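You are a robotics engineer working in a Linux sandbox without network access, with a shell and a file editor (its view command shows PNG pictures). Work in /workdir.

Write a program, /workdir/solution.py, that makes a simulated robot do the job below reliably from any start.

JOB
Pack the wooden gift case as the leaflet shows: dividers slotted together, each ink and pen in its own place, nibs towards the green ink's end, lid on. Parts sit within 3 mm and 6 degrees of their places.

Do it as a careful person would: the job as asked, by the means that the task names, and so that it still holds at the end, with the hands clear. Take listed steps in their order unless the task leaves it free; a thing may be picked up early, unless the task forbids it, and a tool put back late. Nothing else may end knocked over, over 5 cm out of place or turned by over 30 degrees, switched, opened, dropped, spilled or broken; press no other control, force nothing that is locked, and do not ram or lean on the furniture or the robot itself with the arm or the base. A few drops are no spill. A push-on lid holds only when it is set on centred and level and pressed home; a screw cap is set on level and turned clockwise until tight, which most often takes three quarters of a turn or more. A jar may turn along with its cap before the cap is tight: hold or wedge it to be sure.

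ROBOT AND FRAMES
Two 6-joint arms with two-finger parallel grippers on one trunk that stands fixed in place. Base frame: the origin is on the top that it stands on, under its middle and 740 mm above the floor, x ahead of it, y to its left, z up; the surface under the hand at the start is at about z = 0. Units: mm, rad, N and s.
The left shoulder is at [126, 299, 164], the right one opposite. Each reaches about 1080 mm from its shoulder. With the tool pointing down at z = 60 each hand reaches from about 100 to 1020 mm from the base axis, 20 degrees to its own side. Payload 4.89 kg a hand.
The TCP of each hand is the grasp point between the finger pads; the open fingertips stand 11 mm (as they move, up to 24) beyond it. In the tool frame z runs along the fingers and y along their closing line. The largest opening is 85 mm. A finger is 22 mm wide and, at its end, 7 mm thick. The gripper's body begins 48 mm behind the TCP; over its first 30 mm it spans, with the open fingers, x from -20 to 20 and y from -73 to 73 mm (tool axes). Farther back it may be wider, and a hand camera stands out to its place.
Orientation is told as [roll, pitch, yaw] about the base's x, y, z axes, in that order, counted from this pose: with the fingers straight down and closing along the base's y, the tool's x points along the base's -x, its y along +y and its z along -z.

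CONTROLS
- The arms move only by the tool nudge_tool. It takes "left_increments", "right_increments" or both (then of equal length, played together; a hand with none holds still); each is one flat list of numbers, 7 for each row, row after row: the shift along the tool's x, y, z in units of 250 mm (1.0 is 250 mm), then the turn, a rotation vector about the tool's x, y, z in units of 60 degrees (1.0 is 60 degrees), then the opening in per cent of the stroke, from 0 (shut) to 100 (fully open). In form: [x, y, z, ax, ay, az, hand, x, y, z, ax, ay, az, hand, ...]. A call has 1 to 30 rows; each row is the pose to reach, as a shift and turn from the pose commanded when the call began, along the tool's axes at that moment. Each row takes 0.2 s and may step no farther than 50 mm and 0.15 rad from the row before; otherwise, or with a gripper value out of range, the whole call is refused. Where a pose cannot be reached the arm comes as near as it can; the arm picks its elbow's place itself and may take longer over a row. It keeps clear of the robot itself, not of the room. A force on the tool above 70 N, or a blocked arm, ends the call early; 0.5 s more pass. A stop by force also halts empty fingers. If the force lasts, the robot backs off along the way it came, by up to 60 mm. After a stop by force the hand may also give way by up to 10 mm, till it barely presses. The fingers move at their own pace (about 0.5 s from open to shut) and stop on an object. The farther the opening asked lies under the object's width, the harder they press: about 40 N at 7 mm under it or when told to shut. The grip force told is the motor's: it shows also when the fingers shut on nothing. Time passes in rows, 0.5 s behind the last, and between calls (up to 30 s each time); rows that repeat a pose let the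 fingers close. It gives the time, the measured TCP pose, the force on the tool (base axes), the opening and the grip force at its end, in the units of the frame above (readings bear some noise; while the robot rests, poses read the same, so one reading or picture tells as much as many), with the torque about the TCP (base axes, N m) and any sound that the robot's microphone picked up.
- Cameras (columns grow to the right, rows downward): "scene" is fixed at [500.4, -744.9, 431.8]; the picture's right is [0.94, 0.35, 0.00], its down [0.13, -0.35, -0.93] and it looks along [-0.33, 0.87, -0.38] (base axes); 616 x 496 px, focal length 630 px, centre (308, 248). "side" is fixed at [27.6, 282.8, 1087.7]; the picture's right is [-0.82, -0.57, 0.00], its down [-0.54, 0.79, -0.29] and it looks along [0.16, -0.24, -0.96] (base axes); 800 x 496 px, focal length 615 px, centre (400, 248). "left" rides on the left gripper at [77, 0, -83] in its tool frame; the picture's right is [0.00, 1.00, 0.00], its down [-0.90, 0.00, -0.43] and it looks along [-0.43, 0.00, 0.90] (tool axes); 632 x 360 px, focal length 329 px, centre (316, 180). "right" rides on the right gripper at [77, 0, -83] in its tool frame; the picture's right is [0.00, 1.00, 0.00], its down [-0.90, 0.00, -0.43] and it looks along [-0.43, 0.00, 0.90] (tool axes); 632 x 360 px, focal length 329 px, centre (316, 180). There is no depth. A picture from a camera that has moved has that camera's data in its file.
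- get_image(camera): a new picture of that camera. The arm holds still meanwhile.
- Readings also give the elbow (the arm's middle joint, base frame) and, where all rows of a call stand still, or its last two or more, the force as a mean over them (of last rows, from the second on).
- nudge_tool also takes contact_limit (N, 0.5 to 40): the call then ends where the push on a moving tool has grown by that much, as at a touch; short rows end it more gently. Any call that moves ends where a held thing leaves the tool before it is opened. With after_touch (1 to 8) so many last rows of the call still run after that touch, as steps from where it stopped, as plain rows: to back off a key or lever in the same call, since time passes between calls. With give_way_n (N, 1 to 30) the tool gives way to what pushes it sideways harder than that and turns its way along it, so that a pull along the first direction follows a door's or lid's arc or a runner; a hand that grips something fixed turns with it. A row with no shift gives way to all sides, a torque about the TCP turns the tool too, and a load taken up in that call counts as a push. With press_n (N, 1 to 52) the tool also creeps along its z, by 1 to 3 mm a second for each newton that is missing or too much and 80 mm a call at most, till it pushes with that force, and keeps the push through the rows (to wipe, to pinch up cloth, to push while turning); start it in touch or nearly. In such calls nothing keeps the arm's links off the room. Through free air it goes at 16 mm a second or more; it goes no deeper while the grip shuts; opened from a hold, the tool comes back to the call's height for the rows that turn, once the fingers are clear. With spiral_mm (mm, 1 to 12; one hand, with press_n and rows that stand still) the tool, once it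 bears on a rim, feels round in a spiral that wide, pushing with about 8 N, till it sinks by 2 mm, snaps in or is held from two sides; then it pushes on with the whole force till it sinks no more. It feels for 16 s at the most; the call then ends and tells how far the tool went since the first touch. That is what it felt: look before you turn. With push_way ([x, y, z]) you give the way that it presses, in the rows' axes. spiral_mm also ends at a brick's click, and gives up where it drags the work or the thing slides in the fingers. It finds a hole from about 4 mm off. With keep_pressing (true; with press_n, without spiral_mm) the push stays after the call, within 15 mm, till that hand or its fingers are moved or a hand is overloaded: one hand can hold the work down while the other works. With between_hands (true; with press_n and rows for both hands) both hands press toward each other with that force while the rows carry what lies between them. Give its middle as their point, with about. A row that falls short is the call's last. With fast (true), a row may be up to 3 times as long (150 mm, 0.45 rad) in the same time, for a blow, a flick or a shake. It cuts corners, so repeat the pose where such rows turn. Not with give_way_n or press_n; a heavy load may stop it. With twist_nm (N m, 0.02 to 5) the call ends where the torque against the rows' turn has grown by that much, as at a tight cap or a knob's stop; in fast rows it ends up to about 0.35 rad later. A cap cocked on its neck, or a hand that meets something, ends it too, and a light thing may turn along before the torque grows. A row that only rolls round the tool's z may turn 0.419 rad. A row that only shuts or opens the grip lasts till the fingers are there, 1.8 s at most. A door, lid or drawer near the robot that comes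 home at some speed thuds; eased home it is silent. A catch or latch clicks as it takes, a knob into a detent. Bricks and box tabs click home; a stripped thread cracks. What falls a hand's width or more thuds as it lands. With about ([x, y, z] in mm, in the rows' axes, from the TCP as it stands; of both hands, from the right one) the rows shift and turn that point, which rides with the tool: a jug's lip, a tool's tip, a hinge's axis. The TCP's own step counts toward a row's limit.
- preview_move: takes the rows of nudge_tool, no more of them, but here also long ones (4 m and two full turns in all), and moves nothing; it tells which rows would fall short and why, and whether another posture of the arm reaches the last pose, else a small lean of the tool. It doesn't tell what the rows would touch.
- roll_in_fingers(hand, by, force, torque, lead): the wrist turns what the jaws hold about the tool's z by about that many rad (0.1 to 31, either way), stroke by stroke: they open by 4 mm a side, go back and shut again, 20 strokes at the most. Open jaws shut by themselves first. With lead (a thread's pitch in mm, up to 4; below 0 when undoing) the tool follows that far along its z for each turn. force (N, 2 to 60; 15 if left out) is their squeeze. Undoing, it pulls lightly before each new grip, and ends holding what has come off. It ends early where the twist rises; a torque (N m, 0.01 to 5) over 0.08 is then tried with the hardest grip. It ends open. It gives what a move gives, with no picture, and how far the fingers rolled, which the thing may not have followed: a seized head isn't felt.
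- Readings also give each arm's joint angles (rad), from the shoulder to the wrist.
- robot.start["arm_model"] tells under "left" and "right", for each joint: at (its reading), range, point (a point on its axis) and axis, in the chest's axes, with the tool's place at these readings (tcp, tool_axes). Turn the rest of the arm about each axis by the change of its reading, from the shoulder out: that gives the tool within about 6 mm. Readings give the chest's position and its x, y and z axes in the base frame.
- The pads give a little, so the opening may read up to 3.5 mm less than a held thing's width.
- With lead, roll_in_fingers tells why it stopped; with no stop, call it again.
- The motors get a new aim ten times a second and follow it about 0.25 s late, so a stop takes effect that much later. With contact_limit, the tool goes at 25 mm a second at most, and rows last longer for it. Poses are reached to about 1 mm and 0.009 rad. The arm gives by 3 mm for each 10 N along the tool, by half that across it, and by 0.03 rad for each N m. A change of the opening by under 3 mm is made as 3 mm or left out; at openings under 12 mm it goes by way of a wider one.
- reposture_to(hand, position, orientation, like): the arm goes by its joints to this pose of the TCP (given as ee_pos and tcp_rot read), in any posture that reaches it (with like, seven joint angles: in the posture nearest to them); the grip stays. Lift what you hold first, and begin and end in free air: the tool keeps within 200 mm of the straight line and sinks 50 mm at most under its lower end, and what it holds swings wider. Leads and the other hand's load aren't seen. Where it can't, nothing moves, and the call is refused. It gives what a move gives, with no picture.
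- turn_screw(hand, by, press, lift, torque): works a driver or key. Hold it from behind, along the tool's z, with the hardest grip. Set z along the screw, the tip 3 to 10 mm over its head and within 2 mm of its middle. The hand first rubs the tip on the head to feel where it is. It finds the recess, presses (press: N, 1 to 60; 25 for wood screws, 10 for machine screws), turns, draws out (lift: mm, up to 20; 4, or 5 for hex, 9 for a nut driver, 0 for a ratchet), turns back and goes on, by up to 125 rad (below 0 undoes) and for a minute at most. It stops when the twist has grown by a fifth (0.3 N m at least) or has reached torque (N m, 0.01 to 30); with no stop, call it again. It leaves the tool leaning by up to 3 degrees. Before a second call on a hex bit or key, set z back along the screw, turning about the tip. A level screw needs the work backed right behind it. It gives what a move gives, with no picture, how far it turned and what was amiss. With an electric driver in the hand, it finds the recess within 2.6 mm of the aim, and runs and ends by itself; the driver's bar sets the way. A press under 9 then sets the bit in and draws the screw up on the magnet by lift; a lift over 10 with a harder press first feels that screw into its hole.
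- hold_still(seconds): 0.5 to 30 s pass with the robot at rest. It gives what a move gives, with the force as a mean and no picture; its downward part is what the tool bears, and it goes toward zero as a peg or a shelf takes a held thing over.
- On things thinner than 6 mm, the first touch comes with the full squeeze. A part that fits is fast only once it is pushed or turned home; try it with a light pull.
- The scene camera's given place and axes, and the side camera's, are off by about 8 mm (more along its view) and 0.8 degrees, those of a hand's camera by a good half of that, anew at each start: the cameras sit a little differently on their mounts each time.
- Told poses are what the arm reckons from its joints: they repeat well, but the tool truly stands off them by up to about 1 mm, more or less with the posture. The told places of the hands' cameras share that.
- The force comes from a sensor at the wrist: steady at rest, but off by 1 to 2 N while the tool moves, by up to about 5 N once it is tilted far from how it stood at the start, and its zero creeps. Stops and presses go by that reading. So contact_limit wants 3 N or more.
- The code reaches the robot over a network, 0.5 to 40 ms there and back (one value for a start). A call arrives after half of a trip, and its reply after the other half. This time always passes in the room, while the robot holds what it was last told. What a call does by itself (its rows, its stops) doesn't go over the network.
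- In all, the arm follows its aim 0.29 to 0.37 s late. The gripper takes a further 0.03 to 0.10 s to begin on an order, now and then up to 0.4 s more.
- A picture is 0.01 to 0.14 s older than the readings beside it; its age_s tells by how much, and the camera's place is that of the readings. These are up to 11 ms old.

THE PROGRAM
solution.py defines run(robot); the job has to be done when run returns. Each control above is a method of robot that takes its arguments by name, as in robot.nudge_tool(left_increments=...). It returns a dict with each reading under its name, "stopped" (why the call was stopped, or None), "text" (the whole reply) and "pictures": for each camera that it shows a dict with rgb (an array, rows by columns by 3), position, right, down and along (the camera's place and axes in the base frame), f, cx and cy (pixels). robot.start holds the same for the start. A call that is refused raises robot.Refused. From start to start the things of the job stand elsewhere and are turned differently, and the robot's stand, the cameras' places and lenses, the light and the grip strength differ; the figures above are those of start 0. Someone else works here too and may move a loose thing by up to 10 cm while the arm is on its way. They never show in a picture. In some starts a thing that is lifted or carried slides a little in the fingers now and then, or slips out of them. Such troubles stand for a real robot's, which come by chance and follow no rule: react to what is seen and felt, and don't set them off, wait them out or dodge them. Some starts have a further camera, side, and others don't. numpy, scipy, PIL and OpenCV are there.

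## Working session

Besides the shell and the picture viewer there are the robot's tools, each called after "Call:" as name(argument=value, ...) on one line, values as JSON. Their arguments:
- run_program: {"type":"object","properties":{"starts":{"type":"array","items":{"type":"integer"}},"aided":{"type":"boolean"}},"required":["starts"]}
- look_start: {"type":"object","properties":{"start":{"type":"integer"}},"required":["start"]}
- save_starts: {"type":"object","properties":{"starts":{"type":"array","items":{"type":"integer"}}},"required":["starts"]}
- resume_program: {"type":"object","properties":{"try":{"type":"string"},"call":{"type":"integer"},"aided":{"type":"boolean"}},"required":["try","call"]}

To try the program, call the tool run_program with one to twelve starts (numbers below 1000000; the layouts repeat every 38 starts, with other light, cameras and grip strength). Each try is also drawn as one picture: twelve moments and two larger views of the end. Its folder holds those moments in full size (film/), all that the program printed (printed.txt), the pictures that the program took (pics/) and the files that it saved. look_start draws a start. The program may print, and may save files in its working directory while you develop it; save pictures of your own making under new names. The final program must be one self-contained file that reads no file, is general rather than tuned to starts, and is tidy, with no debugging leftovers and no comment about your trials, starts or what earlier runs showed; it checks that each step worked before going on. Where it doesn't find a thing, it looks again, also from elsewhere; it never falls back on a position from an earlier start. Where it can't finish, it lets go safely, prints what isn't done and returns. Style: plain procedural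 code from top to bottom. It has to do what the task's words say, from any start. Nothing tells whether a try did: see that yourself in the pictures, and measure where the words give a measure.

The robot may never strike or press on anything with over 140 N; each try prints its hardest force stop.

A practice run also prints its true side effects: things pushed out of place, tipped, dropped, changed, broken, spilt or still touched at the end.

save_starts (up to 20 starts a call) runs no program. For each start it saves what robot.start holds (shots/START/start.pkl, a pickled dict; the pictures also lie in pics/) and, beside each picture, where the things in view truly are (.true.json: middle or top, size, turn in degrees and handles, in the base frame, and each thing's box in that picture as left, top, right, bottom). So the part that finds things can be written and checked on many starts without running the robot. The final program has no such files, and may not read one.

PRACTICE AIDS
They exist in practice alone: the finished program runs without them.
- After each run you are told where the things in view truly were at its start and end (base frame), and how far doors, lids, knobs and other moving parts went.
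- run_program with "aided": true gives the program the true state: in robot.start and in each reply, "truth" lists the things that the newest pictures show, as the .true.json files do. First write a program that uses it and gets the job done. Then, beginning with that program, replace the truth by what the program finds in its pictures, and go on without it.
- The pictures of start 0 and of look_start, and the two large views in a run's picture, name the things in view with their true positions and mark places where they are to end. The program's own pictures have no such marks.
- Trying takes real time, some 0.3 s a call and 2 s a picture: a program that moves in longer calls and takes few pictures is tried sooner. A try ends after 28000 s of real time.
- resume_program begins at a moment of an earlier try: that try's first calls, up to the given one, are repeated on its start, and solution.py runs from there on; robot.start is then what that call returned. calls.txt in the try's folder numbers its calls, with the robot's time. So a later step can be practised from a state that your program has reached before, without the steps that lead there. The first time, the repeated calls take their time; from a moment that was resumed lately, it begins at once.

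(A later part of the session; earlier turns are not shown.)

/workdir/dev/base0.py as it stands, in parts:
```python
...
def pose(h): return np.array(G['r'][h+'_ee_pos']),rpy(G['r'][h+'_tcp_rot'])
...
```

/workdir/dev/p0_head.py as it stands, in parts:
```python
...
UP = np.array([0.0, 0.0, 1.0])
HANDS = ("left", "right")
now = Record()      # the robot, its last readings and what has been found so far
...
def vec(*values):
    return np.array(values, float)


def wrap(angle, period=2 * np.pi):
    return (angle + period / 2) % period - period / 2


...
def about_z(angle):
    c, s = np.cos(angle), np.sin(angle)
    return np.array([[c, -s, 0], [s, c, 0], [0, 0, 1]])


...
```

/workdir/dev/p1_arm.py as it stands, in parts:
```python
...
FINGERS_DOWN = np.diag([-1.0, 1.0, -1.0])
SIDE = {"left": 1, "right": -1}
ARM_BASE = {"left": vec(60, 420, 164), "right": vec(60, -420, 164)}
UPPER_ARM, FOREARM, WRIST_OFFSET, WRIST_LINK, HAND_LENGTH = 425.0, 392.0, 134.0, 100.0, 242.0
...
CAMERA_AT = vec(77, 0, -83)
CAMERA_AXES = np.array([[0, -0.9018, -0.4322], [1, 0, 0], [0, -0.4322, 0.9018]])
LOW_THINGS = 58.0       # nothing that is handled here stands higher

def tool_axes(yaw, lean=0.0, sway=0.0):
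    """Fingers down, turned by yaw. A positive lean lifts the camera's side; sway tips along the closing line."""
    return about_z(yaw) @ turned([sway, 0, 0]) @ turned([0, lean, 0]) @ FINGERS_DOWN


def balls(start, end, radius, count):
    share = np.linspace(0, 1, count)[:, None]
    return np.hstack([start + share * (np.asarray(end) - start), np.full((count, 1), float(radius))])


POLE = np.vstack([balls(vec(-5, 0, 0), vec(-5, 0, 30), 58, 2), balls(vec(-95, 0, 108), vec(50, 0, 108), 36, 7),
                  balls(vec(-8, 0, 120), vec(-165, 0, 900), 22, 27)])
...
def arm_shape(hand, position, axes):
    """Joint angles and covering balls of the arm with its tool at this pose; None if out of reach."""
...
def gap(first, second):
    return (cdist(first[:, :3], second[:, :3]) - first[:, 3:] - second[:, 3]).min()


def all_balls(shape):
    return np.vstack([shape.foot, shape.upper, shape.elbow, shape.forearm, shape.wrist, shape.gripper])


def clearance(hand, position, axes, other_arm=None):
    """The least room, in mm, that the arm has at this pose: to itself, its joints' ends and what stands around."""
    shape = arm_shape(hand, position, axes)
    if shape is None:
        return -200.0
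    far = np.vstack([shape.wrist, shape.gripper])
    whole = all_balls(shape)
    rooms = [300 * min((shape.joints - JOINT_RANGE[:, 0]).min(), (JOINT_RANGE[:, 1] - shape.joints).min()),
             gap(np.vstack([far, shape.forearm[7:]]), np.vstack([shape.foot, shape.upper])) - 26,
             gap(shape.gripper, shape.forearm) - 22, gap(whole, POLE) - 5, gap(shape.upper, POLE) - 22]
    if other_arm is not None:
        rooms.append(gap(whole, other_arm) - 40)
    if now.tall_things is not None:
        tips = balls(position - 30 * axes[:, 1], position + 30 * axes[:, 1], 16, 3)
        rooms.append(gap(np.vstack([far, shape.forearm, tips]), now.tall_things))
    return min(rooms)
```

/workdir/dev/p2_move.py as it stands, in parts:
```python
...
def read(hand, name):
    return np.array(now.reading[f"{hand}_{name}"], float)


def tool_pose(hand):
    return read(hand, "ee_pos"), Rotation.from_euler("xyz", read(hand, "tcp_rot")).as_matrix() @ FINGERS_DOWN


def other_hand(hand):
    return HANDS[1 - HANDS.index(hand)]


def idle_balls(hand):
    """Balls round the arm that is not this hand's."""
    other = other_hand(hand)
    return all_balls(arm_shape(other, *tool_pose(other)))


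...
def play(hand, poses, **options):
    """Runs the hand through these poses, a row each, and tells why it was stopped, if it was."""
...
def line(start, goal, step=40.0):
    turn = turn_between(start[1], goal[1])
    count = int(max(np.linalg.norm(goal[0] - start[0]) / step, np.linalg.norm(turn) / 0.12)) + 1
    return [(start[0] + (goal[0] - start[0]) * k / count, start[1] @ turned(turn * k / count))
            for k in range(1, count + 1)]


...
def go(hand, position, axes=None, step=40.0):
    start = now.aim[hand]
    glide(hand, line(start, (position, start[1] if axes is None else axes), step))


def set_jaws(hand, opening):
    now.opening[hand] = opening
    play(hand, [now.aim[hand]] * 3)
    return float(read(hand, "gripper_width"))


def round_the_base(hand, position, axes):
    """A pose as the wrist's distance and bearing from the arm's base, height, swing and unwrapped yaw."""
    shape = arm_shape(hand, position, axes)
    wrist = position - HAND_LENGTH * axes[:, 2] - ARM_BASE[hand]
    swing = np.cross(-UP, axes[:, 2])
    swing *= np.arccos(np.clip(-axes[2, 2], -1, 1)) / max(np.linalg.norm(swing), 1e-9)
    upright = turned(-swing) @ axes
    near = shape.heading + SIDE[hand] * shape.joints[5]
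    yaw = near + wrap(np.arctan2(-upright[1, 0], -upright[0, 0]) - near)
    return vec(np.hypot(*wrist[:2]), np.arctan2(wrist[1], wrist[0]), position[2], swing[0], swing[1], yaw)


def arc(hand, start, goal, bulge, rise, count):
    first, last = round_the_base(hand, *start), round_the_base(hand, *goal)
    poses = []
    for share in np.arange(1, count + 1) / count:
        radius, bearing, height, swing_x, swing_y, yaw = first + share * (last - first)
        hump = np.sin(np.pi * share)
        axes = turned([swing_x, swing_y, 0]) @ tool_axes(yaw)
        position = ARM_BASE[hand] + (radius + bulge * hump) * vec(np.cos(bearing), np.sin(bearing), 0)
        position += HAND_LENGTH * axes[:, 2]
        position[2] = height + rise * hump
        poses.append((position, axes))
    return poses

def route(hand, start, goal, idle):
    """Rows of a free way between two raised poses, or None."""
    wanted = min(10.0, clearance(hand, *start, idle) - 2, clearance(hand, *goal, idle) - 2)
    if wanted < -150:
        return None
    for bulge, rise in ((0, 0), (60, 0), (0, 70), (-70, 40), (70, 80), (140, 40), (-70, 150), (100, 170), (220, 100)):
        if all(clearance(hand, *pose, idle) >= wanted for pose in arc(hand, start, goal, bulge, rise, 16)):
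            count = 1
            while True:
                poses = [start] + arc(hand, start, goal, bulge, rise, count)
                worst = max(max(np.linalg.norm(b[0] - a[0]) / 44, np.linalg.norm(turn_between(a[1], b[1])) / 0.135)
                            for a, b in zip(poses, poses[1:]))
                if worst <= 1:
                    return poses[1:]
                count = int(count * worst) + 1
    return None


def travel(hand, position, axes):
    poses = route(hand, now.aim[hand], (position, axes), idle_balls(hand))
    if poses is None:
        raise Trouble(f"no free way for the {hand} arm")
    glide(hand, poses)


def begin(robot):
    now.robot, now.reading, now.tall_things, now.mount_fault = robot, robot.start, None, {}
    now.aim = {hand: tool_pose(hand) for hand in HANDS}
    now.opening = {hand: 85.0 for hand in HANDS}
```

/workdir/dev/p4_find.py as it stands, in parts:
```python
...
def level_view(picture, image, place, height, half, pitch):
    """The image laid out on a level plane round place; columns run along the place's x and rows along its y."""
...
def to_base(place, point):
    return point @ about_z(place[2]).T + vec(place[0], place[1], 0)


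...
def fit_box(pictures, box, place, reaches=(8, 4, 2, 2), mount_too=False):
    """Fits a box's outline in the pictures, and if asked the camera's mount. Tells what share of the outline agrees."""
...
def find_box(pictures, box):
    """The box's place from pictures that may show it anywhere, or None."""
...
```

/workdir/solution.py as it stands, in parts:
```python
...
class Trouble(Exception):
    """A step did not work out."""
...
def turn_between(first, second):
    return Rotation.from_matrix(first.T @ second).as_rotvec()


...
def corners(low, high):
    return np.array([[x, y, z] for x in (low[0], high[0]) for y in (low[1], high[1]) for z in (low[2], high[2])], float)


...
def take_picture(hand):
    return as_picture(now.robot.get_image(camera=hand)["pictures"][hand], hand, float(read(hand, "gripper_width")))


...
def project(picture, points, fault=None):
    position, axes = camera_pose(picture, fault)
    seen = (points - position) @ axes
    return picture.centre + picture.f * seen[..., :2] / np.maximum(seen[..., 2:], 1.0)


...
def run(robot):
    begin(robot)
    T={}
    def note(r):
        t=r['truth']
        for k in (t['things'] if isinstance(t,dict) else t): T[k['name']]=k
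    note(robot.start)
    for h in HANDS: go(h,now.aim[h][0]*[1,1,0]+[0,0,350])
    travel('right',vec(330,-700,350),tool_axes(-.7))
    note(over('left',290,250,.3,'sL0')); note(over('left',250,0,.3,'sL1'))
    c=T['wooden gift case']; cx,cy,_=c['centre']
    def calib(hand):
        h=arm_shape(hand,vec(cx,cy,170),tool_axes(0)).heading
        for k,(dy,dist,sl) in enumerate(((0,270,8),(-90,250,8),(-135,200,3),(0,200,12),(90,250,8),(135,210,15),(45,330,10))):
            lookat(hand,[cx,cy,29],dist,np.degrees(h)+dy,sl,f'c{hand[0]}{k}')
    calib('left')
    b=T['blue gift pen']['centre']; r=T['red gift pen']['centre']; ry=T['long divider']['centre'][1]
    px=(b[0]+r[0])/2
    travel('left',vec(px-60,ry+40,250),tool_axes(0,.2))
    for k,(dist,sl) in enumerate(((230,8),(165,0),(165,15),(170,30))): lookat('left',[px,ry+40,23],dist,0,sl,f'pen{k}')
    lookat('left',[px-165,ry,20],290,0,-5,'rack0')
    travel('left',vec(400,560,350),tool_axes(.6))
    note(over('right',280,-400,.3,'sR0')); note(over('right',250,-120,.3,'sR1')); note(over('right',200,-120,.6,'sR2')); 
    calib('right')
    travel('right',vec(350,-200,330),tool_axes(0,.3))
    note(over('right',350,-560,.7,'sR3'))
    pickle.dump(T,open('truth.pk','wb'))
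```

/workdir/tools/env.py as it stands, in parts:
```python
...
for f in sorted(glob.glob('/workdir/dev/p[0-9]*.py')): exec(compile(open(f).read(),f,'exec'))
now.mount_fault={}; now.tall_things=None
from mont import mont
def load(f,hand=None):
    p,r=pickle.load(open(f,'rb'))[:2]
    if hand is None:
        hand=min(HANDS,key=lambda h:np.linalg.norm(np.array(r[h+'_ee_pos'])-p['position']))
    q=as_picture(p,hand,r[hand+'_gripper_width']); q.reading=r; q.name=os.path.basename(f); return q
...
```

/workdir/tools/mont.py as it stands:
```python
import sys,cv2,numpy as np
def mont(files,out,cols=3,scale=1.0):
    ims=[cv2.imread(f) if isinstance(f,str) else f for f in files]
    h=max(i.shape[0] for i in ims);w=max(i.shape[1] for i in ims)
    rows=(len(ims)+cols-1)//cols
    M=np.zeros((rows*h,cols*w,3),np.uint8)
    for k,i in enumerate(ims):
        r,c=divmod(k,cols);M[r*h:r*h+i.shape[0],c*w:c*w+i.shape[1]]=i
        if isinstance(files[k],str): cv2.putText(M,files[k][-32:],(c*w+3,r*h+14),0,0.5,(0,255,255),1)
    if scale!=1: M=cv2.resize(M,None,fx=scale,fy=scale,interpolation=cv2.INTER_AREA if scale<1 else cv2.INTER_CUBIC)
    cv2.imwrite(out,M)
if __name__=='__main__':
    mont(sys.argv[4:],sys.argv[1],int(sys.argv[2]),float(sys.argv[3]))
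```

```bash
cd /workdir; python - <<'E'
s=open('dev/p1_arm.py').read()
s=s.replace('''             gap(shape.gripper, shape.forearm) - 22, gap(whole, POLE) - 5, gap(shape.upper, POLE) - 22]
''','''             gap(shape.gripper, shape.forearm) - 22, gap(whole, POLE) - 5, gap(shape.upper, POLE) - 22,
             (far[:, 2] - far[:, 3]).min() - LOW_THINGS + 10, (now.bounds - whole[:, :2] - whole[:, 3:]).min()]
''')
s=s.replace('''def balls(start''','''def tool_angles(axes):
    """Yaw, lean and sway of these axes."""
    return Rotation.from_matrix(axes @ FINGERS_DOWN).as_euler("ZXY")[[0, 2, 1]]


def balls(start''',1)
open('dev/p1_arm.py','w').write(s)
s=open('dev/p2_move.py').read()
a=s.index('def round_the_base'); b=s.index('def route(')
s=s[:a]+'''def round_the_base(hand, position, axes):
    """A pose as the wrist's distance and bearing from the arm's base, height, unwrapped yaw, lean and sway."""
    shape = arm_shape(hand, position, axes)
    wrist = position - HAND_LENGTH * axes[:, 2] - ARM_BASE[hand]
    yaw, lean, sway = tool_angles(axes)
    near = shape.heading + SIDE[hand] * shape.joints[5]
    return vec(np.hypot(*wrist[:2]), np.arctan2(wrist[1], wrist[0]), position[2], near + wrap(yaw - near), lean, sway)


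def arc(hand, start, goal, bulge, rise, count):
    first, last = round_the_base(hand, *start), round_the_base(hand, *goal)
    poses = []
    for share in np.arange(1, count + 1) / count:
        radius, bearing, height, *angles = first + share * (last - first)
        hump, axes = np.sin(np.pi * share), tool_axes(*angles)
        position = ARM_BASE[hand] + (radius + bulge * hump) * vec(np.cos(bearing), np.sin(bearing), 0)
        position += HAND_LENGTH * axes[:, 2]
        position[2] = height + rise * hump
        poses.append((position, axes))
    return poses


'''+s[b:]
s=s.replace("    now.aim = {hand","    now.bounds = vec(900, 1100)\n    now.aim = {hand")
open('dev/p2_move.py','w').write(s)
s=open('tools/env.py').read()
s=s.replace("now.tall_things=None","now.tall_things=None; now.bounds=vec(900,1100)")
open('tools/env.py','w').write(s)
E
cat > /tmp/f1.py <<'E'
exec(open('/workdir/tools/env.py').read())
import time
T=pickle.load(open('tools/T.pk','rb'))
def folded(hand,heading,radius,z):
    side=SIDE[hand]; heading*=side
    bearing=heading-side*np.arcsin(WRIST_OFFSET/radius)
    return ARM_BASE[hand]*[1,1,0]+vec(radius*np.cos(bearing),radius*np.sin(bearing),z),tool_axes(heading)
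for ry in (100,200,300,400):
    now.bounds=vec(740,ry+570)
    print('rack',ry)
    for hd in (30,50,70,90,110,130,150):
        print(hd,[ [round(clearance('left',*folded('left',np.radians(hd),r,z))) for r in (200,230,260,300,350,420)] for z in (200,300,380)])
# bottle spacing
print(min(min(cdist(*[np.array([k['centre'][:2] for n,k in t.items() if 'ink' in str(n)])]*2)[np.triu_indices(8,1)]) for t in T.values()))
p=folded('left',.5,300,300); print(arm_shape('left',*p).joints, arm_shape('right',*folded('right',.5,300,300)).joints)
t=time.time()
for i in range(100): clearance('left',*p)
print(time.time()-t)
E
python /tmp/f1.py
```

```text
rack 100
30 [[42, 60, 60, 60, 60, 49], [60, 60, 60, 60, 60, 49], [60, 60, 60, 60, 60, 49]]
50 [[-26, 12, 53, 60, 30, -27], [-12, 19, 52, 60, 30, -27], [9, 38, 60, 60, 30, -27]]
70 [[11, 52, 44, 2, -50, -120], [26, 59, 44, 2, -50, -120], [49, 60, 44, 2, -50, -120]]
90 [[42, 21, -15, -60, -115, -190], [60, 21, -15, -60, -115, -190], [60, 21, -15, -60, -115, -190]]
110 [[23, -13, -47, -90, -142, -212], [23, -13, -47, -90, -142, -212], [23, -13, -47, -90, -142, -212]]
130 [[-5, -34, -62, -97, -139, -196], [-5, -34, -62, -97, -139, -196], [-5, -34, -62, -97, -139, -196]]
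150 [[-6, -25, -43, -66, -93, -131], [-6, -25, -43, -66, -93, -131], [-6, -25, -43, -66, -93, -131]]
rack 200
30 [[42, 60, 60, 60, 60, 60], [60, 60, 60, 60, 60, 60], [60, 60, 60, 60, 60, 60]]
50 [[-26, 12, 53, 60, 60, 60], [-12, 19, 52, 60, 60, 60], [9, 38, 60, 60, 60, 60]]
70 [[11, 52, 60, 60, 50, -20], [26, 59, 60, 60, 50, -20], [49, 60, 60, 60, 50, -20]]
90 [[42, 60, 60, 40, -15, -90], [60, 60, 60, 40, -15, -90], [60, 60, 60, 40, -15, -90]]
110 [[42, 60, 53, 10, -42, -112], [60, 60, 53, 10, -42, -112], [60, 60, 53, 10, -42, -112]]
130 [[42, 60, 38, 3, -39, -96], [60, 60, 38, 3, -39, -96], [60, 60, 38, 3, -39, -96]]
150 [[42, 60, 57, 34, 7, -31], [60, 60, 57, 34, 7, -31], [60, 60, 57, 34, 7, -31]]
rack 300
30 [[42, 60, 60, 60, 60, 60], [60, 60, 60, 60, 60, 60], [60, 60, 60, 60, 60, 60]]
50 [[-26, 12, 53, 60, 60, 60], [-12, 19, 52, 60, 60, 60], [9, 38, 60, 60, 60, 60]]
70 [[11, 52, 60, 60, 60, 60], [26, 59, 60, 60, 60, 60], [49, 60, 60, 60, 60, 60]]
90 [[42, 60, 60, 60, 60, 10], [60, 60, 60, 60, 60, 10], [60, 60, 60, 60, 60, 10]]
110 [[42, 60, 60, 60, 58, -12], [60, 60, 60, 60, 58, -12], [60, 60, 60, 60, 58, -12]]
130 [[42, 60, 60, 60, 60, 4], [60, 60, 60, 60, 60, 4], [60, 60, 60, 60, 60, 4]]
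150 [[42, 60, 60, 60, 60, 60], [60, 60, 60, 60, 60, 60], [60, 60, 60, 60, 60, 60]]
rack 400
30 [[42, 60, 60, 60, 60, 60], [60, 60, 60, 60, 60, 60], [60, 60, 60, 60, 60, 60]]
50 [[-26, 12, 53, 60, 60, 60], [-12, 19, 52, 60, 60, 60], [9, 38, 60, 60, 60, 60]]
70 [[11, 52, 60, 60, 60, 60], [26, 59, 60, 60, 60, 60], [49, 60, 60, 60, 60, 60]]
90 [[42, 60, 60, 60, 60, 60], [60, 60, 60, 60, 60, 60], [60, 60, 60, 60, 60, 60]]
110 [[42, 60, 60, 60, 60, 60], [60, 60, 60, 60, 60, 60], [60, 60, 60, 60, 60, 60]]
130 [[42, 60, 60, 60, 60, 60], [60, 60, 60, 60, 60, 60], [60, 60, 60, 60, 60, 60]]
150 [[42, 60, 60, 60, 60, 60], [60, 60, 60, 60, 60, 60], [60, 60, 60, 60, 60, 60]]
65.27633568147036
[-5.00000000e-01 -5.53056362e-01  2.08211170e+00  1.52905534e+00
  1.57079633e+00 -2.58022041e-17] [-5.00000000e-01 -5.53056362e-01  2.08211170e+00  1.52905534e+00
  1.57079633e+00 -2.58022041e-17]
0.01847553253173828
```

```bash
cd /workdir; cat > /tmp/f2.py <<'E'
exec(open('/workdir/tools/env.py').read())
import time,itertools
T=pickle.load(open('tools/T.pk','rb'))
def folded(hand,heading,radius,z):
    side=SIDE[hand]; heading*=side
    bearing=heading-side*np.arcsin(WRIST_OFFSET/radius)
    return ARM_BASE[hand]*[1,1,0]+vec(radius*np.cos(bearing),radius*np.sin(bearing),z),tool_axes(heading)
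def pinch(point,yaw,lean,lowest):
    axes=tool_axes(yaw,lean)
    beyond=(point[2]-lowest-11*abs(np.sin(lean)))/np.cos(lean)
    return point+(beyond-23.5)*axes[:,2],axes
def room(hand,pose,idle,up=(0,90)): return min(clearance(hand,pose[0]+u*UP,pose[1],idle) for u in up)
for s in range(38):
    t=T[s]; c=t['wooden gift case']; case=vec(*c['centre'][:2],np.radians(c['yaw']))
    d=sorted((k[1],t[k]['centre'][1]) for k in t if isinstance(k,tuple)); now.bounds=vec(d[0][0]+520,d[0][1]+570)
    parks={h:[(hd,all_balls(arm_shape(h,*folded(h,np.radians(hd),230,320)))) for hd in (70,30,90,130,155) if clearance(h,*folded(h,np.radians(hd),230,320))>10] for h in HANDS}
    out=f'{s} rack{d[0]} '
    for (x,y),(pt,yw) in zip(d[:3],[((0,0),np.pi/2),((44,0),np.pi/2),((-44,0),np.pi/2)]):
        opts=[]
        for hand in HANDS:
          for k,(hd,idle) in enumerate(parks[other_hand(hand)]):
            for lean in (0,.15,-.15,.3,-.3,.45,-.45,.6,-.6):
              for off in (0,12,-12,54,-54):
                if abs(off)>20 and abs(lean)>.2: continue
                opts.append((abs(lean)*10+abs(off)/10+(hand=='right')*.5+k*.3,hand,hd,idle,lean,off))
        opts.sort(key=lambda o:o[0]); best=(-999,)
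        for cost,hand,hd,idle,lean,off in opts:
            a=max(room(hand,pinch(vec(x,y,24)+about_z(w)@[-off,0,0],w,lean,15.5),idle) for w in (np.pi/2,-np.pi/2))
            if a<best[0]: continue
            b=max(room(hand,pinch(to_base(case,vec(*pt,25.5))+about_z(w)@[-off,0,0],w,lean,17),idle) for w in (case[2]+yw,case[2]+yw+np.pi))
            if min(a,b)>best[0]: best=(round(min(a,b)),hand[0],hd,lean,off)
            if best[0]>=10: break
        out+=str(best)
    out+=' inks '
    for n,k in t.items():
        if 'ink' not in str(n): continue
        opts=[]
        for hand in HANDS:
          for j,(hd,idle) in enumerate(parks[other_hand(hand)]):
            for lean in (0,.2,-.2,.35,-.35,.5,-.5,.65,-.65): opts.append((abs(lean)*10+(hand=='left')*.5+j*.3,hand,hd,idle,lean))
        opts.sort(key=lambda o:o[0]); best=(-999,)
        for cost,hand,hd,idle,lean in opts:
            a=max(room(hand,pinch(vec(*k['centre'][:2],46),w,lean,39),idle) for w in np.radians(np.arange(0,360,20)))
            if a<best[0]: continue
            b=min(max(room(hand,pinch(to_base(case,vec(px,py,51)),w,lean,44),idle) for w in np.radians(np.arange(0,360,45))) for px in (-66,66) for py in (-54,54))
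            if min(a,b)>best[0]: best=(round(min(a,b)),hand[0],hd,lean)
            if best[0]>=10: break
        if best[0]<10 or best[3]!=0 or best[2]!=70: out+=f'{k["centre"][:2]}{best}'
    print(out.replace("'",'').replace('.0,',',').replace(', ',','),flush=True)
E
time python /tmp/f2.py
```

```text
0 rack(195,350.0) (10,r,155,0.3,-12)(17,l,70,0.45,-12)(14,l,70,0.3,0) inks [172,-264.0](13,l,155,0)[224,-184.0](40,r,155,0)[38,-251.0](13,l,130,0)[236,-116.0](40,l,30,0)[122,-171.0](32,r,155,0)[156,-73.0](40,l,30,0)
1 rack(245,100.0) (29,l,70,0,0)(29,l,70,0,0)(27,l,70,0,0) inks [173,-253.0](20,l,155,0)[179,-332.0](16,r,70,-0.35)[134,-547.0](14,r,70,-0.35)
2 rack(195,350.0) (10,r,155,0.3,-12)(17,l,70,0.45,-12)(14,l,70,0.3,0) inks [172,-19.0](49,l,30,0)[144,-292.0](21,r,70,-0.35)[274,-386.0](21,r,30,-0.2)[165,-141.0](49,l,155,0)
3 rack(245,350.0) (13,l,70,0.45,0)(13,l,70,0.15,-12)(29,l,70,0,0) inks [102,-7.0](16,r,70,0.35)[123,91.0](25,r,30,0)[204,131.0](28,r,30,0)
4 rack(245,300.0) (13,l,70,0.15,-12)(14,l,70,0,0)(29,l,70,0,0) inks [159,-282.0](19,r,70,-0.2)[229,-473.0](28,r,70,-0.2)[153,-3.0](40,r,30,0)[235,-344.0](25,r,70,0.2)
5 rack(245,350.0) (13,l,70,0.45,0)(13,l,70,0.15,-12)(29,l,70,0,0) inks [186,-310.0](14,r,70,-0.2)[93,63.0](14,r,30,0)[176,-8.0](52,r,30,0)
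6 rack(245,400.0) (11,r,155,-0.45,12)(11,l,70,-0.3,0)(9,r,155,0.6,0) inks [279,195.0](10,r,155,0)[108,-250.0](14,r,155,0.2)[412,199.0](14,r,155,0)[285,56.0](22,r,155,0)[174,-166.0](22,r,155,0)[209,-10.0](22,r,155,0)[296,-132.0](22,r,155,0)[316,-11.0](22,r,155,0)
7 rack(245,400.0) (11,r,155,-0.45,12)(11,l,70,-0.3,0)(22,l,70,0,0) inks [223,-363.0](21,r,70,-0.2)[38,-240.0](20,l,130,0)[198,56.0](21,r,30,0)
8 rack(245,300.0) (13,l,70,0.15,-12)(14,l,70,0,0)(29,l,70,0,0) inks [452,19.0](45,r,30,0)[31,-224.0](33,l,130,0)[391,107.0](45,r,30,0)[111,-309.0](23,l,155,-0.35)[217,-241.0](21,r,30,0)[280,-407.0](11,r,30,0)[123,-141.0](45,r,30,0)[396,-51.0](45,r,30,0)
9 rack(245,300.0) (13,l,70,0.15,-12)(14,l,70,0,0)(29,l,70,0,0) inks [159,52.0](52,r,30,0)[194,-326.0](10,r,70,-0.2)
10 rack(245,200.0) (29,l,70,0,0)(29,l,70,0,0)(29,l,70,0,0) inks [275,-181.0](52,r,30,0)[78,-204.0](11,l,130,0)[132,-280.0](14,l,155,0)[469,-172.0](52,r,30,0)[232,-465.0](25,r,70,-0.2)[232,-399.0](23,r,70,-0.2)[335,-228.0](52,r,30,0)[200,-334.0](11,r,70,-0.2)
11 rack(245,200.0) (29,l,70,0,0)(29,l,70,0,0)(29,l,70,0,0) inks [122,2.0](10,r,30,0)[131,-288.0](17,r,70,-0.35)
12 rack(245,400.0) (11,r,155,-0.45,12)(11,l,70,-0.3,0)(22,l,70,0,0) inks [449,-91.0](27,r,30,0)[158,-197.0](24,r,30,0)[196,-52.0](27,r,30,0)[183,46.0](27,r,30,0)[336,-123.0](27,r,30,0)[413,-19.0](27,r,30,0)[470,128.0](27,r,30,0)
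13 rack(245,300.0) (13,l,70,0.15,-12)(14,l,70,0,0)(29,l,70,0,0) inks [198,-291.0](23,r,70,0.2)[113,-265.0](21,l,155,0)
14 rack(245,400.0) (11,r,155,-0.45,12)(11,l,70,-0.3,0)(22,l,70,0,0) inks [305,-122.0](18,r,30,0)[385,-33.0](18,r,30,0)[179,-9.0](18,r,30,0)[256,-42.0](18,r,30,0)[298,-264.0](18,r,30,0)[80,-145.0](18,r,30,0)[281,-338.0](18,r,30,0)
15 rack(245,300.0) (13,l,70,0.15,-12)(14,l,70,0,0)(29,l,70,0,0) inks [357,-262.0](51,r,155,0)[498,-400.0](51,r,155,0)[487,-27.0](52,l,30,0)[428,31.0](52,l,30,0)[275,-127.0](52,l,30,0)[143,-260.0](29,l,155,0)[223,-297.0](18,r,30,-0.2)[493,47.0](52,l,30,0)
16 rack(245,300.0) (13,l,70,0.15,-12)(14,l,70,0,0)(29,l,70,0,0) inks [222,-378.0](15,r,70,-0.2)[110,81.0](32,r,30,0)[179,61.0](52,r,30,0)
17 rack(245,300.0) (13,l,70,0.15,-12)(14,l,70,0,0)(29,l,70,0,0) inks [82,-58.0](10,r,70,0.2)[280,-450.0](47,r,70,0.2)[46,-265.0](13,l,155,0)[183,-265.0](33,r,70,0.2)
18 rack(245,350.0) (13,l,70,0.45,0)(13,l,70,0.15,-12)(20,l,70,0,0) inks [137,-322.0](25,l,155,-0.35)[189,-198.0](32,r,155,0)[361,-346.0](38,r,155,0)[224,-51.0](41,l,30,0)[110,-143.0](38,r,155,0)[256,-292.0](18,r,155,0)
19 rack(245,350.0) (13,l,70,0.45,0)(13,l,70,0.15,-12)(29,l,70,0,0) inks [80,-230.0](13,l,130,0)[107,48.0](13,r,30,0)[228,-346.0](20,r,70,0.2)
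20 rack(245,400.0) (11,r,155,-0.45,12)(11,l,70,-0.3,0)(22,l,70,0,0) inks [257,-145.0](19,l,30,0)[259,-308.0](15,r,155,0)[112,-23.0](10,l,30,0.2)[181,-225.0](16,r,155,0)[308,-246.0](24,r,155,0)[107,-120.0](12,l,30,0)
21 rack(245,400.0) (11,r,155,-0.45,12)(11,l,70,-0.3,0)(22,l,70,0,0) inks [98,-90.0](21,l,30,0)[183,9.0](41,l,30,0)[215,-178.0](41,l,155,0)[246,-284.0](33,r,155,0.2)[209,-103.0](41,l,30,0)
22 rack(245,300.0) (13,l,70,0.15,-12)(14,l,70,0,0)(29,l,70,0,0) inks [429,-28.0](52,r,30,0)[303,-389.0](25,r,30,0)[237,-138.0](52,r,30,0)[212,-270.0](13,r,70,0.2)[295,-216.0](52,r,30,0)[105,-249.0](34,l,155,0)[110,-155.0](41,r,30,0)[429,64.0](52,r,30,0)
23 rack(245,200.0) (29,l,70,0,0)(29,l,70,0,0)(29,l,70,0,0) inks [275,-433.0](46,r,70,0.2)[169,-304.0](20,r,70,0.35)[245,-526.0](42,r,70,0.2)
24 rack(245,300.0) (13,l,70,0.15,-12)(14,l,70,0,0)(29,l,70,0,0) inks [66,-213.0](52,l,155,0)[179,-422.0](15,r,70,0.65)[185,82.0](52,r,30,0)
25 rack(245,400.0) (11,r,155,-0.45,12)(11,l,70,-0.3,0)(22,l,70,0,0) inks [223,-367.0](19,r,70,-0.2)[144,62.0](12,r,30,0)[438,6.0](12,r,30,0)[293,36.0](12,r,30,0)[202,-12.0](12,r,30,0)[511,27.0](12,r,30,0)[207,-235.0](12,r,30,0)
26 rack(245,350.0) (13,l,70,0.45,0)(13,l,70,0.15,-12)(29,l,70,0,0) inks [300,-229.0](22,l,30,0)[92,-248.0](32,l,155,0)[156,-174.0](11,r,155,0)[198,-258.0](41,r,155,0.2)[192,-99.0](44,l,30,0)
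27 rack(245,200.0) (29,l,70,0,0)(29,l,70,0,0)(29,l,70,0,0) inks [216,-413.0](15,r,70,0.35)[180,-531.0](21,r,70,0.35)
28 rack(195,250.0) (14,l,70,0.15,0)(12,l,70,0,12)(29,l,70,0,0) inks [241,-193.0](50,r,30,0)[269,-296.0](24,r,30,0)[445,-173.0](52,r,30,0)[35,-106.0](39,r,30,0)[48,-261.0](16,l,155,0)[159,-279.0](10,l,155,0)[106,-127.0](51,r,30,0)[119,-24.0](11,r,30,0)
29 rack(245,300.0) (13,l,70,0.15,-12)(14,l,70,0,0)(29,l,70,0,0) inks [252,-162.0](52,r,30,0)[100,-158.0](38,r,30,0)[486,-38.0](52,r,30,0)[198,-227.0](20,r,30,0)[374,-121.0](52,r,30,0)[299,-359.0](26,r,30,0)[264,-431.0](31,r,70,0.2)[190,132.0](23,r,30,0)
30 rack(245,400.0) (11,r,155,-0.45,12)(11,l,70,-0.3,0)(22,l,70,0,0) inks [91,101.0](17,r,30,0)[123,-236.0](51,l,155,0)[181,52.0](52,r,30,0)
31 rack(245,250.0) (11,l,70,0,0)(29,l,70,0,0)(29,l,70,0,0) inks [209,-364.0](18,r,70,0.35)[160,-243.0](32,l,155,0)
32 rack(245,300.0) (13,l,70,0.15,-12)(14,l,70,0,0)(29,l,70,0,0) inks [315,-332.0](41,r,30,0)[195,-389.0](16,r,70,0.5)[211,-224.0](26,r,30,0)[155,28.0](45,r,30,0)[279,-161.0](52,r,30,0)[82,-99.0](39,r,30,0)[466,70.0](52,r,30,0)[373,-155.0](52,r,30,0)
33 rack(195,350.0) (10,r,155,0.3,-12)(17,l,70,0.45,-12)(14,l,70,0.3,0) inks [113,-201.0](14,r,155,0)[190,-131.0](23,l,30,0)[251,-262.0](27,r,155,0)[193,-384.0](26,r,30,-0.5)
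34 rack(245,300.0) (13,l,70,0.15,-12)(14,l,70,0,0)(29,l,70,0,0) inks [125,-9.0](12,r,30,0)[203,135.0](24,r,30,0)[203,-304.0](19,r,70,0.2)
35 rack(245,300.0) (13,l,70,0.15,-12)(14,l,70,0,0)(29,l,70,0,0) inks [183,106.0](45,r,30,0)[190,7.0](52,r,30,0)
36 rack(245,200.0) (29,l,70,0,0)(29,l,70,0,0)(29,l,70,0,0) inks [222,-457.0](11,r,70,-0.2)[200,33.0](52,r,30,0)
37 rack(245,300.0) (13,l,70,0.15,-12)(14,l,70,0,0)(29,l,70,0,0) inks [113,-308.0](11,r,70,-0.5)[147,-16.0](33,r,30,0)[154,-255.0](27,l,155,0)
real	0m32.822s
user	0m32.947s
sys	0m0.040s
```

```bash
cd /workdir; df -h . | tail -1; ls runs/006_start1 runs/006_start1/pics | head -60; cat runs/006_start1/pics/*.json | head -c 900; head -20 runs/006_start1/calls.txt | cut -c1-200
```

```text
/dev/vda        252G  1.9G   80G   3% /
runs/006_start1:
calls.txt
cl0.pkl
cl1.pkl
cl2.pkl
cl3.pkl
cl4.pkl
cl5.pkl
cl6.pkl
cr0.pkl
cr1.pkl
cr2.pkl
cr3.pkl
cr4.pkl
cr5.pkl
cr6.pkl
film
film.png
pen0.pkl
pen1.pkl
pen2.pkl
pen3.pkl
pics
printed.txt
rack0.pkl
sL0.pkl
sL1.pkl
sR0.pkl
sR1.pkl
sR2.pkl
sR3.pkl
solution.py
truth.pk

runs/006_start1/pics:
000_left.json
000_left.png
000_right.json
000_right.png
000_scene.json
000_scene.png
000_side.json
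000_side.png
006_left.json
006_left.png
009_left.json
009_left.png
011_left.json
011_left.png
014_left.json
014_left.png
016_left.json
016_left.png
019_left.json
019_left.png
021_left.json
021_left.png
024_left.json
024_left.png
026_left.json
{"position": [396.4, -43.0, 369.4], "right": [-0.0004, 1.0, -0.0001], "down": [0.9033, 0.0004, 0.429], "along": [0.429, 0.0002, -0.9033], "f": 329.3, "cx": 316.0, "cy": 180.0, "age_s": 0.045}{"position": [429.7, -512.8, 371.4], "right": [-0.0008, 1.0, -0.0002], "down": [0.9033, 0.0007, 0.429], "along": [0.429, 0.0002, -0.9033], "f": 329.3, "cx": 316.0, "cy": 180.0, "age_s": 0.034}{"position": [645.5, -1362.5, 520.6], "right": [0.9447, 0.3279, 0.0], "down": [0.1025, -0.2952, -0.9499], "along": [-0.3115, 0.8974, -0.3125], "f": 681.4, "cx": 308.0, "cy": 248.0, "age_s": 0.026}{"position": [101.7, -174.0, 1120.1], "right": [-0.0681, -0.9977, 0.0], "down": [-0.9833, 0.0672, -0.1691], "along": [0.1687, -0.0115, -0.9856], "f": 619.6, "cx": 400.0, "cy": 248.0, "age_s": 0.024}{"position": [290.5, 250.2, 430.8], "right": [0.0005, 1.0, -0.0026], "down": [0.9897, -0.0002, 0.1428], "along": [0.1428, -1 1.5 s nudge_tool
2 2.9 s nudge_tool
3 5.3 s nudge_tool
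4 7.9 s nudge_tool
5 7.9 s get_image
6 10.3 s nudge_tool
7 10.4 s get_image
8 12.8 s nudge_tool
9 12.8 s get_image
10 16.2 s nudge_tool
11 16.2 s get_image
12 18.5 s nudge_tool
13 18.5 s get_image
14 23.1 s nudge_tool
15 23.1 s get_image
16 26.6 s nudge_tool
17 26.6 s get_image
18 28.8 s nudge_tool
19 28.8 s get_image
20 32.2 s nudge_tool
```

```bash
cd /workdir; cat > dev/p5_plan.py <<'E'

# ---------------------------------------------------------------- choosing poses

PARK_HEADINGS = (1.2, 0.5, 1.6, 2.25, 2.7)
HOVER = 85.0            # things are carried this far above where they stand


def park_pose(hand, heading):
    """The arm folded close to its base; heading counts outward from straight ahead."""
    bearing = SIDE[hand] * (heading - np.arcsin(WRIST_OFFSET / 230))
    return ARM_BASE[hand] * [1, 1, 0] + vec(230 * np.cos(bearing), 230 * np.sin(bearing), 320), tool_axes(SIDE[hand] * heading)


def parks(hand):
    poses = {heading: park_pose(hand, heading) for heading in PARK_HEADINGS}
    return {heading: all_balls(arm_shape(hand, *pose)) for heading, pose in poses.items() if clearance(hand, *pose) > 10}


def park(hand, heading=PARK_HEADINGS[0]):
    if np.linalg.norm(now.aim[hand][0] - park_pose(hand, heading)[0]) > 5:
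        rise(hand)
        travel(hand, *park_pose(hand, heading))
    now.parked[hand] = heading


def take_turn(hand, heading=PARK_HEADINGS[0]):
    """Gets the other arm out of this hand's way."""
    other = other_hand(hand)
    if route(other, now.aim[other], park_pose(other, heading), idle_balls(other)) is None:
        park(hand)
    park(other, heading)
    now.busy = hand


def rise(hand, height=125.0):
    position = now.aim[hand][0]
    if position[2] < height - 5:
        go(hand, position + (height - position[2]) * UP)


def ease(hand, pose, idle, rises=(0.0,)):
    """The room at a pose and above it, and a mark that also prefers an untwisted wrist."""
    room = min(clearance(hand, pose[0] + up * UP, pose[1], idle) for up in rises)
    return room, min(room, 25) - (3 * abs(arm_shape(hand, *pose).joints[5]) if room > -150 else 0)


def view_pose(target, distance, yaw, slant, aside=0.0):
    axes = tool_axes(yaw, 0.447 - slant)
    return target - axes @ (CAMERA_AXES @ vec(aside, 0, distance) + CAMERA_AT), axes


def look_at(hand, target, distance, slant=0.15, yaws=None, aside=0.0):
    """Takes a picture of target from the nearest side that the arm can go to; None if there is none."""
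    idle, start = idle_balls(hand), now.aim[hand]
    facing = tool_angles(start[1])[0]
    if yaws is None:
        yaws = facing + np.radians([0, 30, -30, 60, -60, 90, -90, 120, -120, 150, -150, 180])
    for more_slant in (0, 0.25, 0.5):
        for yaw in yaws:
            pose = view_pose(target, distance, yaw, slant + more_slant, aside)
            if pose[0][2] > 95 and clearance(hand, *pose, idle) > 12:
                rise(hand)
                if route(hand, now.aim[hand], pose, idle):
                    travel(hand, *pose)
                    return take_picture(hand)
    return None


def grip(along, middle, lowest, lean):
    """An item's frame as the hand sees it, when pinched at (along, 0, middle) with the fingertips down to lowest."""
    axes = tool_axes(0, lean)
    beyond = (middle - lowest - 11 * abs(np.sin(lean))) / np.cos(lean)
    return -axes.T @ (vec(along, 0, middle) + (beyond - TIP_REACH) * axes[:, 2]), axes.T


def tool_for(held, frame):
    """The tool's pose at which a held item has this frame."""
    axes = frame[1] @ held[1].T
    return frame[0] - axes @ held[0], axes


def frame_of(hand, held):
    position, axes = tool_pose(hand)
    return position + axes @ held[0], axes @ held[1]


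def plan_move(grips, sources, goals):
    """Picks hand, grip and the other arm's park. Sources and goals list an item's equivalent frames."""
    options = [(cost + (hand != now.busy) + 0.6 * (heading != now.parked[other_hand(hand)]) + 0.3 * heading, hand, heading, idle, held)
               for hand in HANDS for heading, idle in parks(other_hand(hand)).items() for cost, held in grips]
    best = Record(cost=np.inf)
    for cost, hand, heading, idle, held in sorted(options, key=lambda option: option[0]):
        chosen, room = [], 25.0
        for frames in (sources, goals):
            if cost + (25 - room) / 4 < best.cost and room > 2:
                marks = [ease(hand, tool_for(held, frame), idle, (0, HOVER)) for frame in frames]
                index = int(np.argmax([mark for _, mark in marks]))
                chosen, room = chosen + [index], min(room, marks[index][0])
        if len(chosen) == 2 and cost + (25 - room) / 4 < best.cost and room > 2:
            best = Record(cost=cost + (25 - room) / 4, hand=hand, heading=heading, held=held, source=chosen[0], goal=chosen[1])
    if best.cost == np.inf:
        raise Trouble("neither hand can make this move")
    return best

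E
cat > dev/p6_survey.py <<'E'

# ---------------------------------------------------------------- looking round

STATIONS = {"left": ((330, 330, 0.3), (330, 60, 0.0), (240, 100, 0.55), (260, -80, 0.3)),
            "right": ((350, -560, 0.7), (330, -380, 0.05), (280, -400, 0.3), (250, -120, 0.3), (200, -120, 0.6))}


def look_round(hand, shift=(0, 0)):
    """Pictures of this hand's side of the table from high above."""
    take_turn(hand)
    rise(hand)
    pictures = []
    for x, y, lean in STATIONS[hand]:
        axes = tool_axes(0, lean)
        pose = vec(x + shift[0], y + shift[1], 430) - axes @ CAMERA_AT, axes
        if clearance(hand, *pose, idle_balls(hand)) > 8 and route(hand, now.aim[hand], pose, idle_balls(hand)):
            travel(hand, *pose)
            pictures.append(take_picture(hand))
    return pictures


def without(picture, low, high, frame):
    """The picture with a block that has this frame masked out."""
    masked = Record(**vars(picture))
    masked.free = picture.free.copy()
    outline = project(picture, corners(low, high) @ frame[1].T + frame[0])
    cv2.fillConvexPoly(masked.free, cv2.convexHull(np.clip(outline, -3000, 3000).astype(np.int32)), 0)
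    return masked


def frame_at(place, x=0.0, y=0.0, z=0.0, yaw=0.0):
    return to_base(place, vec(x, y, z)), about_z(place[2] + yaw)


def without_box(picture, box, place, margin=8.0):
    return without(picture, np.append(-box.half - margin, 0), np.append(box.half + margin, box.top), frame_at(place))


def leaflet_balls(pictures):
    """Balls that cover the leaflet, a white board that leans back from a straight foot line."""
    middle, half, pitch = vec(620, 0, 0), vec(200, 480), 4.0
    white = 0
    for picture in pictures:
        pale = (picture.rgb.min(axis=2) > 0.8 * picture.rgb.max(axis=2)) & (picture.grey > 2.2 * np.percentile(picture.grey, 25))
        white = np.maximum(white, level_view(picture, pale * picture.free, middle, 0, half, pitch))
    patches = cv2.morphologyEx(cv2.morphologyEx(white, cv2.MORPH_CLOSE, np.ones((3, 3))), cv2.MORPH_OPEN, np.ones((3, 25)).T)
    points = np.argwhere(patches)[:, ::-1] * pitch + middle[:2] - half
    if len(points) == 0:
        return None
    foot = points[points[:, 0] < points[:, 0].min() + 45]
    first, last = foot[:, 1].min(), foot[:, 1].max()
    return np.vstack([balls(vec(points[:, 0].min() + 20, y, 0), vec(points[:, 0].min() + 170, y, 235), 25, 10)
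                      for y in np.linspace(first + 10, last - 10, int((last - first) / 30) + 2)])


def calibrate(hand, earlier):
    """Finds how this hand's camera sits on its mount, from the case's rim seen from several sides."""
    target = np.append(now.case[:2], CASE.top)
    heading = np.arctan2(*(target - ARM_BASE[hand])[1::-1]) + SIDE[hand] * 0.3
    pictures = []
    for turn, distance, slant, aside in ((0, 280, 0.1, 0), (-1.5, 260, 0.1, 70), (-2.3, 210, 0.05, 0), (-0.7, 300, 0.3, -90),
                                         (0, 200, 0.2, 0), (0.7, 300, 0.3, 90), (1.5, 260, 0.1, -70), (2.3, 210, 0.25, 0)):
        picture = look_at(hand, target, distance, slant, heading + turn + vec(0, 0.3, -0.3), aside)
        if picture is not None:
            pictures.append(picture)
    place = find_box(pictures, CASE)
    if place is None:
        raise Trouble("the case is not where it was seen")
    fit = fit_box(pictures, CASE, place, (10, 6, 3, 2, 2), mount_too=True)
    if fit.share < 0.8 or len(pictures) < 3:
        raise Trouble(f"the {hand} camera could not be measured against the case")
    now.mount_fault[hand], now.case = fit.fault, nearest_turn(fit.place, now.case)


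def nearest_turn(place, earlier):
    """A box is the same after a half turn: keeps the yaw that it had before."""
    return vec(place[0], place[1], earlier[2] + wrap(place[2] - earlier[2], np.pi))


def search(box, pictures, hands, known=()):
    """Finds a box in these pictures, else in new ones from other places."""
    for hand, shift in [(None, None)] + [(hand, shift) for shift in ((70, 60), (-30, -70)) for hand in hands]:
        if hand is not None:
            pictures = look_round(hand, shift)
        for other in known:
            pictures = [without_box(picture, *other) for picture in pictures]
        place = find_box(pictures, box)
        if place is not None:
            return place
    raise Trouble(f"the {box.name} was not found")


def survey():
    for hand in HANDS:
        rise(hand, 340)
    left = look_round("left")
    now.case = search(CASE, left, HANDS)
    now.rack = search(RACK, left, HANDS)
    now.bounds = vec(now.rack[0] + 440, now.rack[1] + 570)
    now.tall_things = leaflet_balls([without_box(picture, CASE, now.case) for picture in left])
    take_turn("left")
    calibrate("left", left)
    now.rack = search(RACK, left, HANDS)
    now.pictures = left

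E
cat > dev/p7_task.py <<'E'

# ---------------------------------------------------------------- handling

def settle(hand, position, axes):
    """Goes to a pose and mends what the arm fell short of it."""
    for _ in range(3):
        go(hand, position, axes)
        reached = tool_pose(hand)
        if np.linalg.norm(reached[0] - position) < 0.15 and np.linalg.norm(turn_between(reached[1], axes)) < 0.0015:
            break


def lower(hand, depth, step, limit):
    """Moves straight down until the push has grown by limit. Tells how far it fell short."""
    position, axes = now.aim[hand]
    goal = position - depth * UP
    play(hand, line((position, axes), (goal, axes), step) + [(goal, axes)], contact_limit=limit)
    now.aim[hand] = tool_pose(hand)
    return now.aim[hand][0][2] - goal[2]

E
cat > dev/x_dbg.py <<'E'

import pickle, time, json
class Spy:
    def __init__(s, robot):
        s.r=robot; s.start=robot.start; s.Refused=robot.Refused; s.n=0; s.meta=[]; s.truth={}; s.tag=''; s.loud=False
        s.note(robot.start)
    def note(s,r):
        t=r.get('truth')
        if t:
            s.last=t['things'] if isinstance(t,dict) else t
    def __getattr__(s,name):
        def call(**k):
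            s.n+=1
            r=getattr(s.r,name)(**k); s.note(r)
            if name=='get_image':
                import copy
                state={a:copy.deepcopy(b) for a,b in vars(now).items() if a not in('robot','reading','pictures')}
                s.meta.append(dict(n=s.n,hand=k['camera'],tag=s.tag,reading={a:b for a,b in now.reading.items() if a not in('pictures','truth')},
                                   state=state,truth=getattr(s,'last',None),shot={a:b for a,b in r['pictures'][k['camera']].items() if a!='rgb'}))
                pickle.dump(s.meta,open('meta.pk','wb'))
            elif name=='nudge_tool' and (s.loud or r['stopped']):
                h='left' if 'left_increments' in k else 'right'
                print(f"  #{s.n} {h[0]} p{np.round(r[h+'_ee_pos'],1)} F{np.round(r[h+'_force'],1)} M{np.round(r[h+'_moment'],2)} w{r[h+'_gripper_width']} g{r[h+'_gripper_force']} {r['stopped'] or ''} {r.get('sound') or ''}")
            return r
        return call
def say(*a):
    print(f'[{now.robot.n} {now.reading["clock"]:.0f}s]',*[np.round(x,2) if isinstance(x,(np.ndarray,float)) else x for x in a])
def snap(hand,tag):
    now.robot.tag=tag; p=take_picture(hand); now.robot.tag=''; return p
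E
cat > dev/x_t1.py <<'E'
def run(robot):
    robot=Spy(robot); begin(robot)
    survey(); say('case',now.case,'rack',now.rack,now.mount_fault['left'],None if now.tall_things is None else now.tall_things[[0,-1]])
    rack=now.rack.copy(); rack[2]=np.pi/2+wrap(rack[2]-np.pi/2,np.pi)
    for k,(sy,half,pl) in enumerate(((-80,89.5,(0,32,0)),(-40,89.5,(0,-32,0)),(0,77.5,(44,0,np.pi/2)),(40,77.5,(0,0,np.pi/2)),(80,77.5,(-44,0,np.pi/2)))):
        grips=[(abs(l)*10+abs(o+12)/12,grip(o,-9,-17.5,l)) for l in (0,.15,-.15,.3,-.3,.45,-.45) for o in (0,12,-12)]
        src=[frame_at(rack,0,sy,33,w) for w in (0,np.pi)]
        goals=lambda:[frame_at(now.case,pl[0],pl[1],34.5,pl[2]+w) for w in (0,np.pi)]
        plan=plan_move(grips,src,goals()); hand=plan.hand; held=plan.held
        say(k,hand,plan.heading,plan.cost,held[0],tool_angles(held[1].T))
        take_turn(hand,plan.heading)
        p,R=tool_for(held,src[plan.source]); now.opening[hand]=26
        travel(hand,p+HOVER*UP,R); snap(hand,f'hover{k}')
        robot.loud=True
        settle(hand,p+25*UP,R); snap(hand,f'near{k}'); lower(hand,25,5,6)
        set_jaws(hand,0); snap(hand,f'shut{k}')
        go(hand,now.aim[hand][0]+12*UP,step=5);go(hand,now.aim[hand][0]+(HOVER-12)*UP); snap(hand,f'lifted{k}')
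        p,R=tool_for(held,goals()[plan.goal])
        travel(hand,p+HOVER*UP+20*R[:,0],R); pic=snap(hand,f'over{k}')
        fit=fit_box([without(pic,vec(-half-3,-5,-32),vec(half+3,5,3),frame_of(hand,held))],CASE,now.case,(6,3,2,2)); say('case',fit.place-now.case,fit.share,fit.cover); now.case=fit.place
        p,R=tool_for(held,goals()[plan.goal])
        settle(hand,p+33*UP,R); snap(hand,f'above{k}')
        for d in (6,6,6,6,6,4):
            s=lower(hand,d,1,4); say('height',now.aim[hand][0][2]-p[2],s)
            if s>1.5: break
        snap(hand,f'in{k}')
        set_jaws(hand,16); robot.loud=False
        go(hand,now.aim[hand][0]+HOVER*UP); snap(hand,f'after{k}')
E
python - <<'E'
s=open('dev/p2_move.py').read()
s=s.replace("    now.bounds = vec(900, 1100)\n","    now.bounds, now.busy, now.parked = vec(900, 1100), \"left\", dict.fromkeys(HANDS)\n")
open('dev/p2_move.py','w').write(s)
s=open('dev/p1_arm.py').read()
s=s.replace("LOW_THINGS = 58.0","TIP_REACH = 24.0        # how far the nearly shut fingertips stand beyond the TCP\nLOW_THINGS = 58.0")
open('dev/p1_arm.py','w').write(s)
E
cat dev/p[0-9]*.py dev/x_dbg.py dev/x_t1.py > solution.py; python -c "import solution"
```

```text
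(no output)
```

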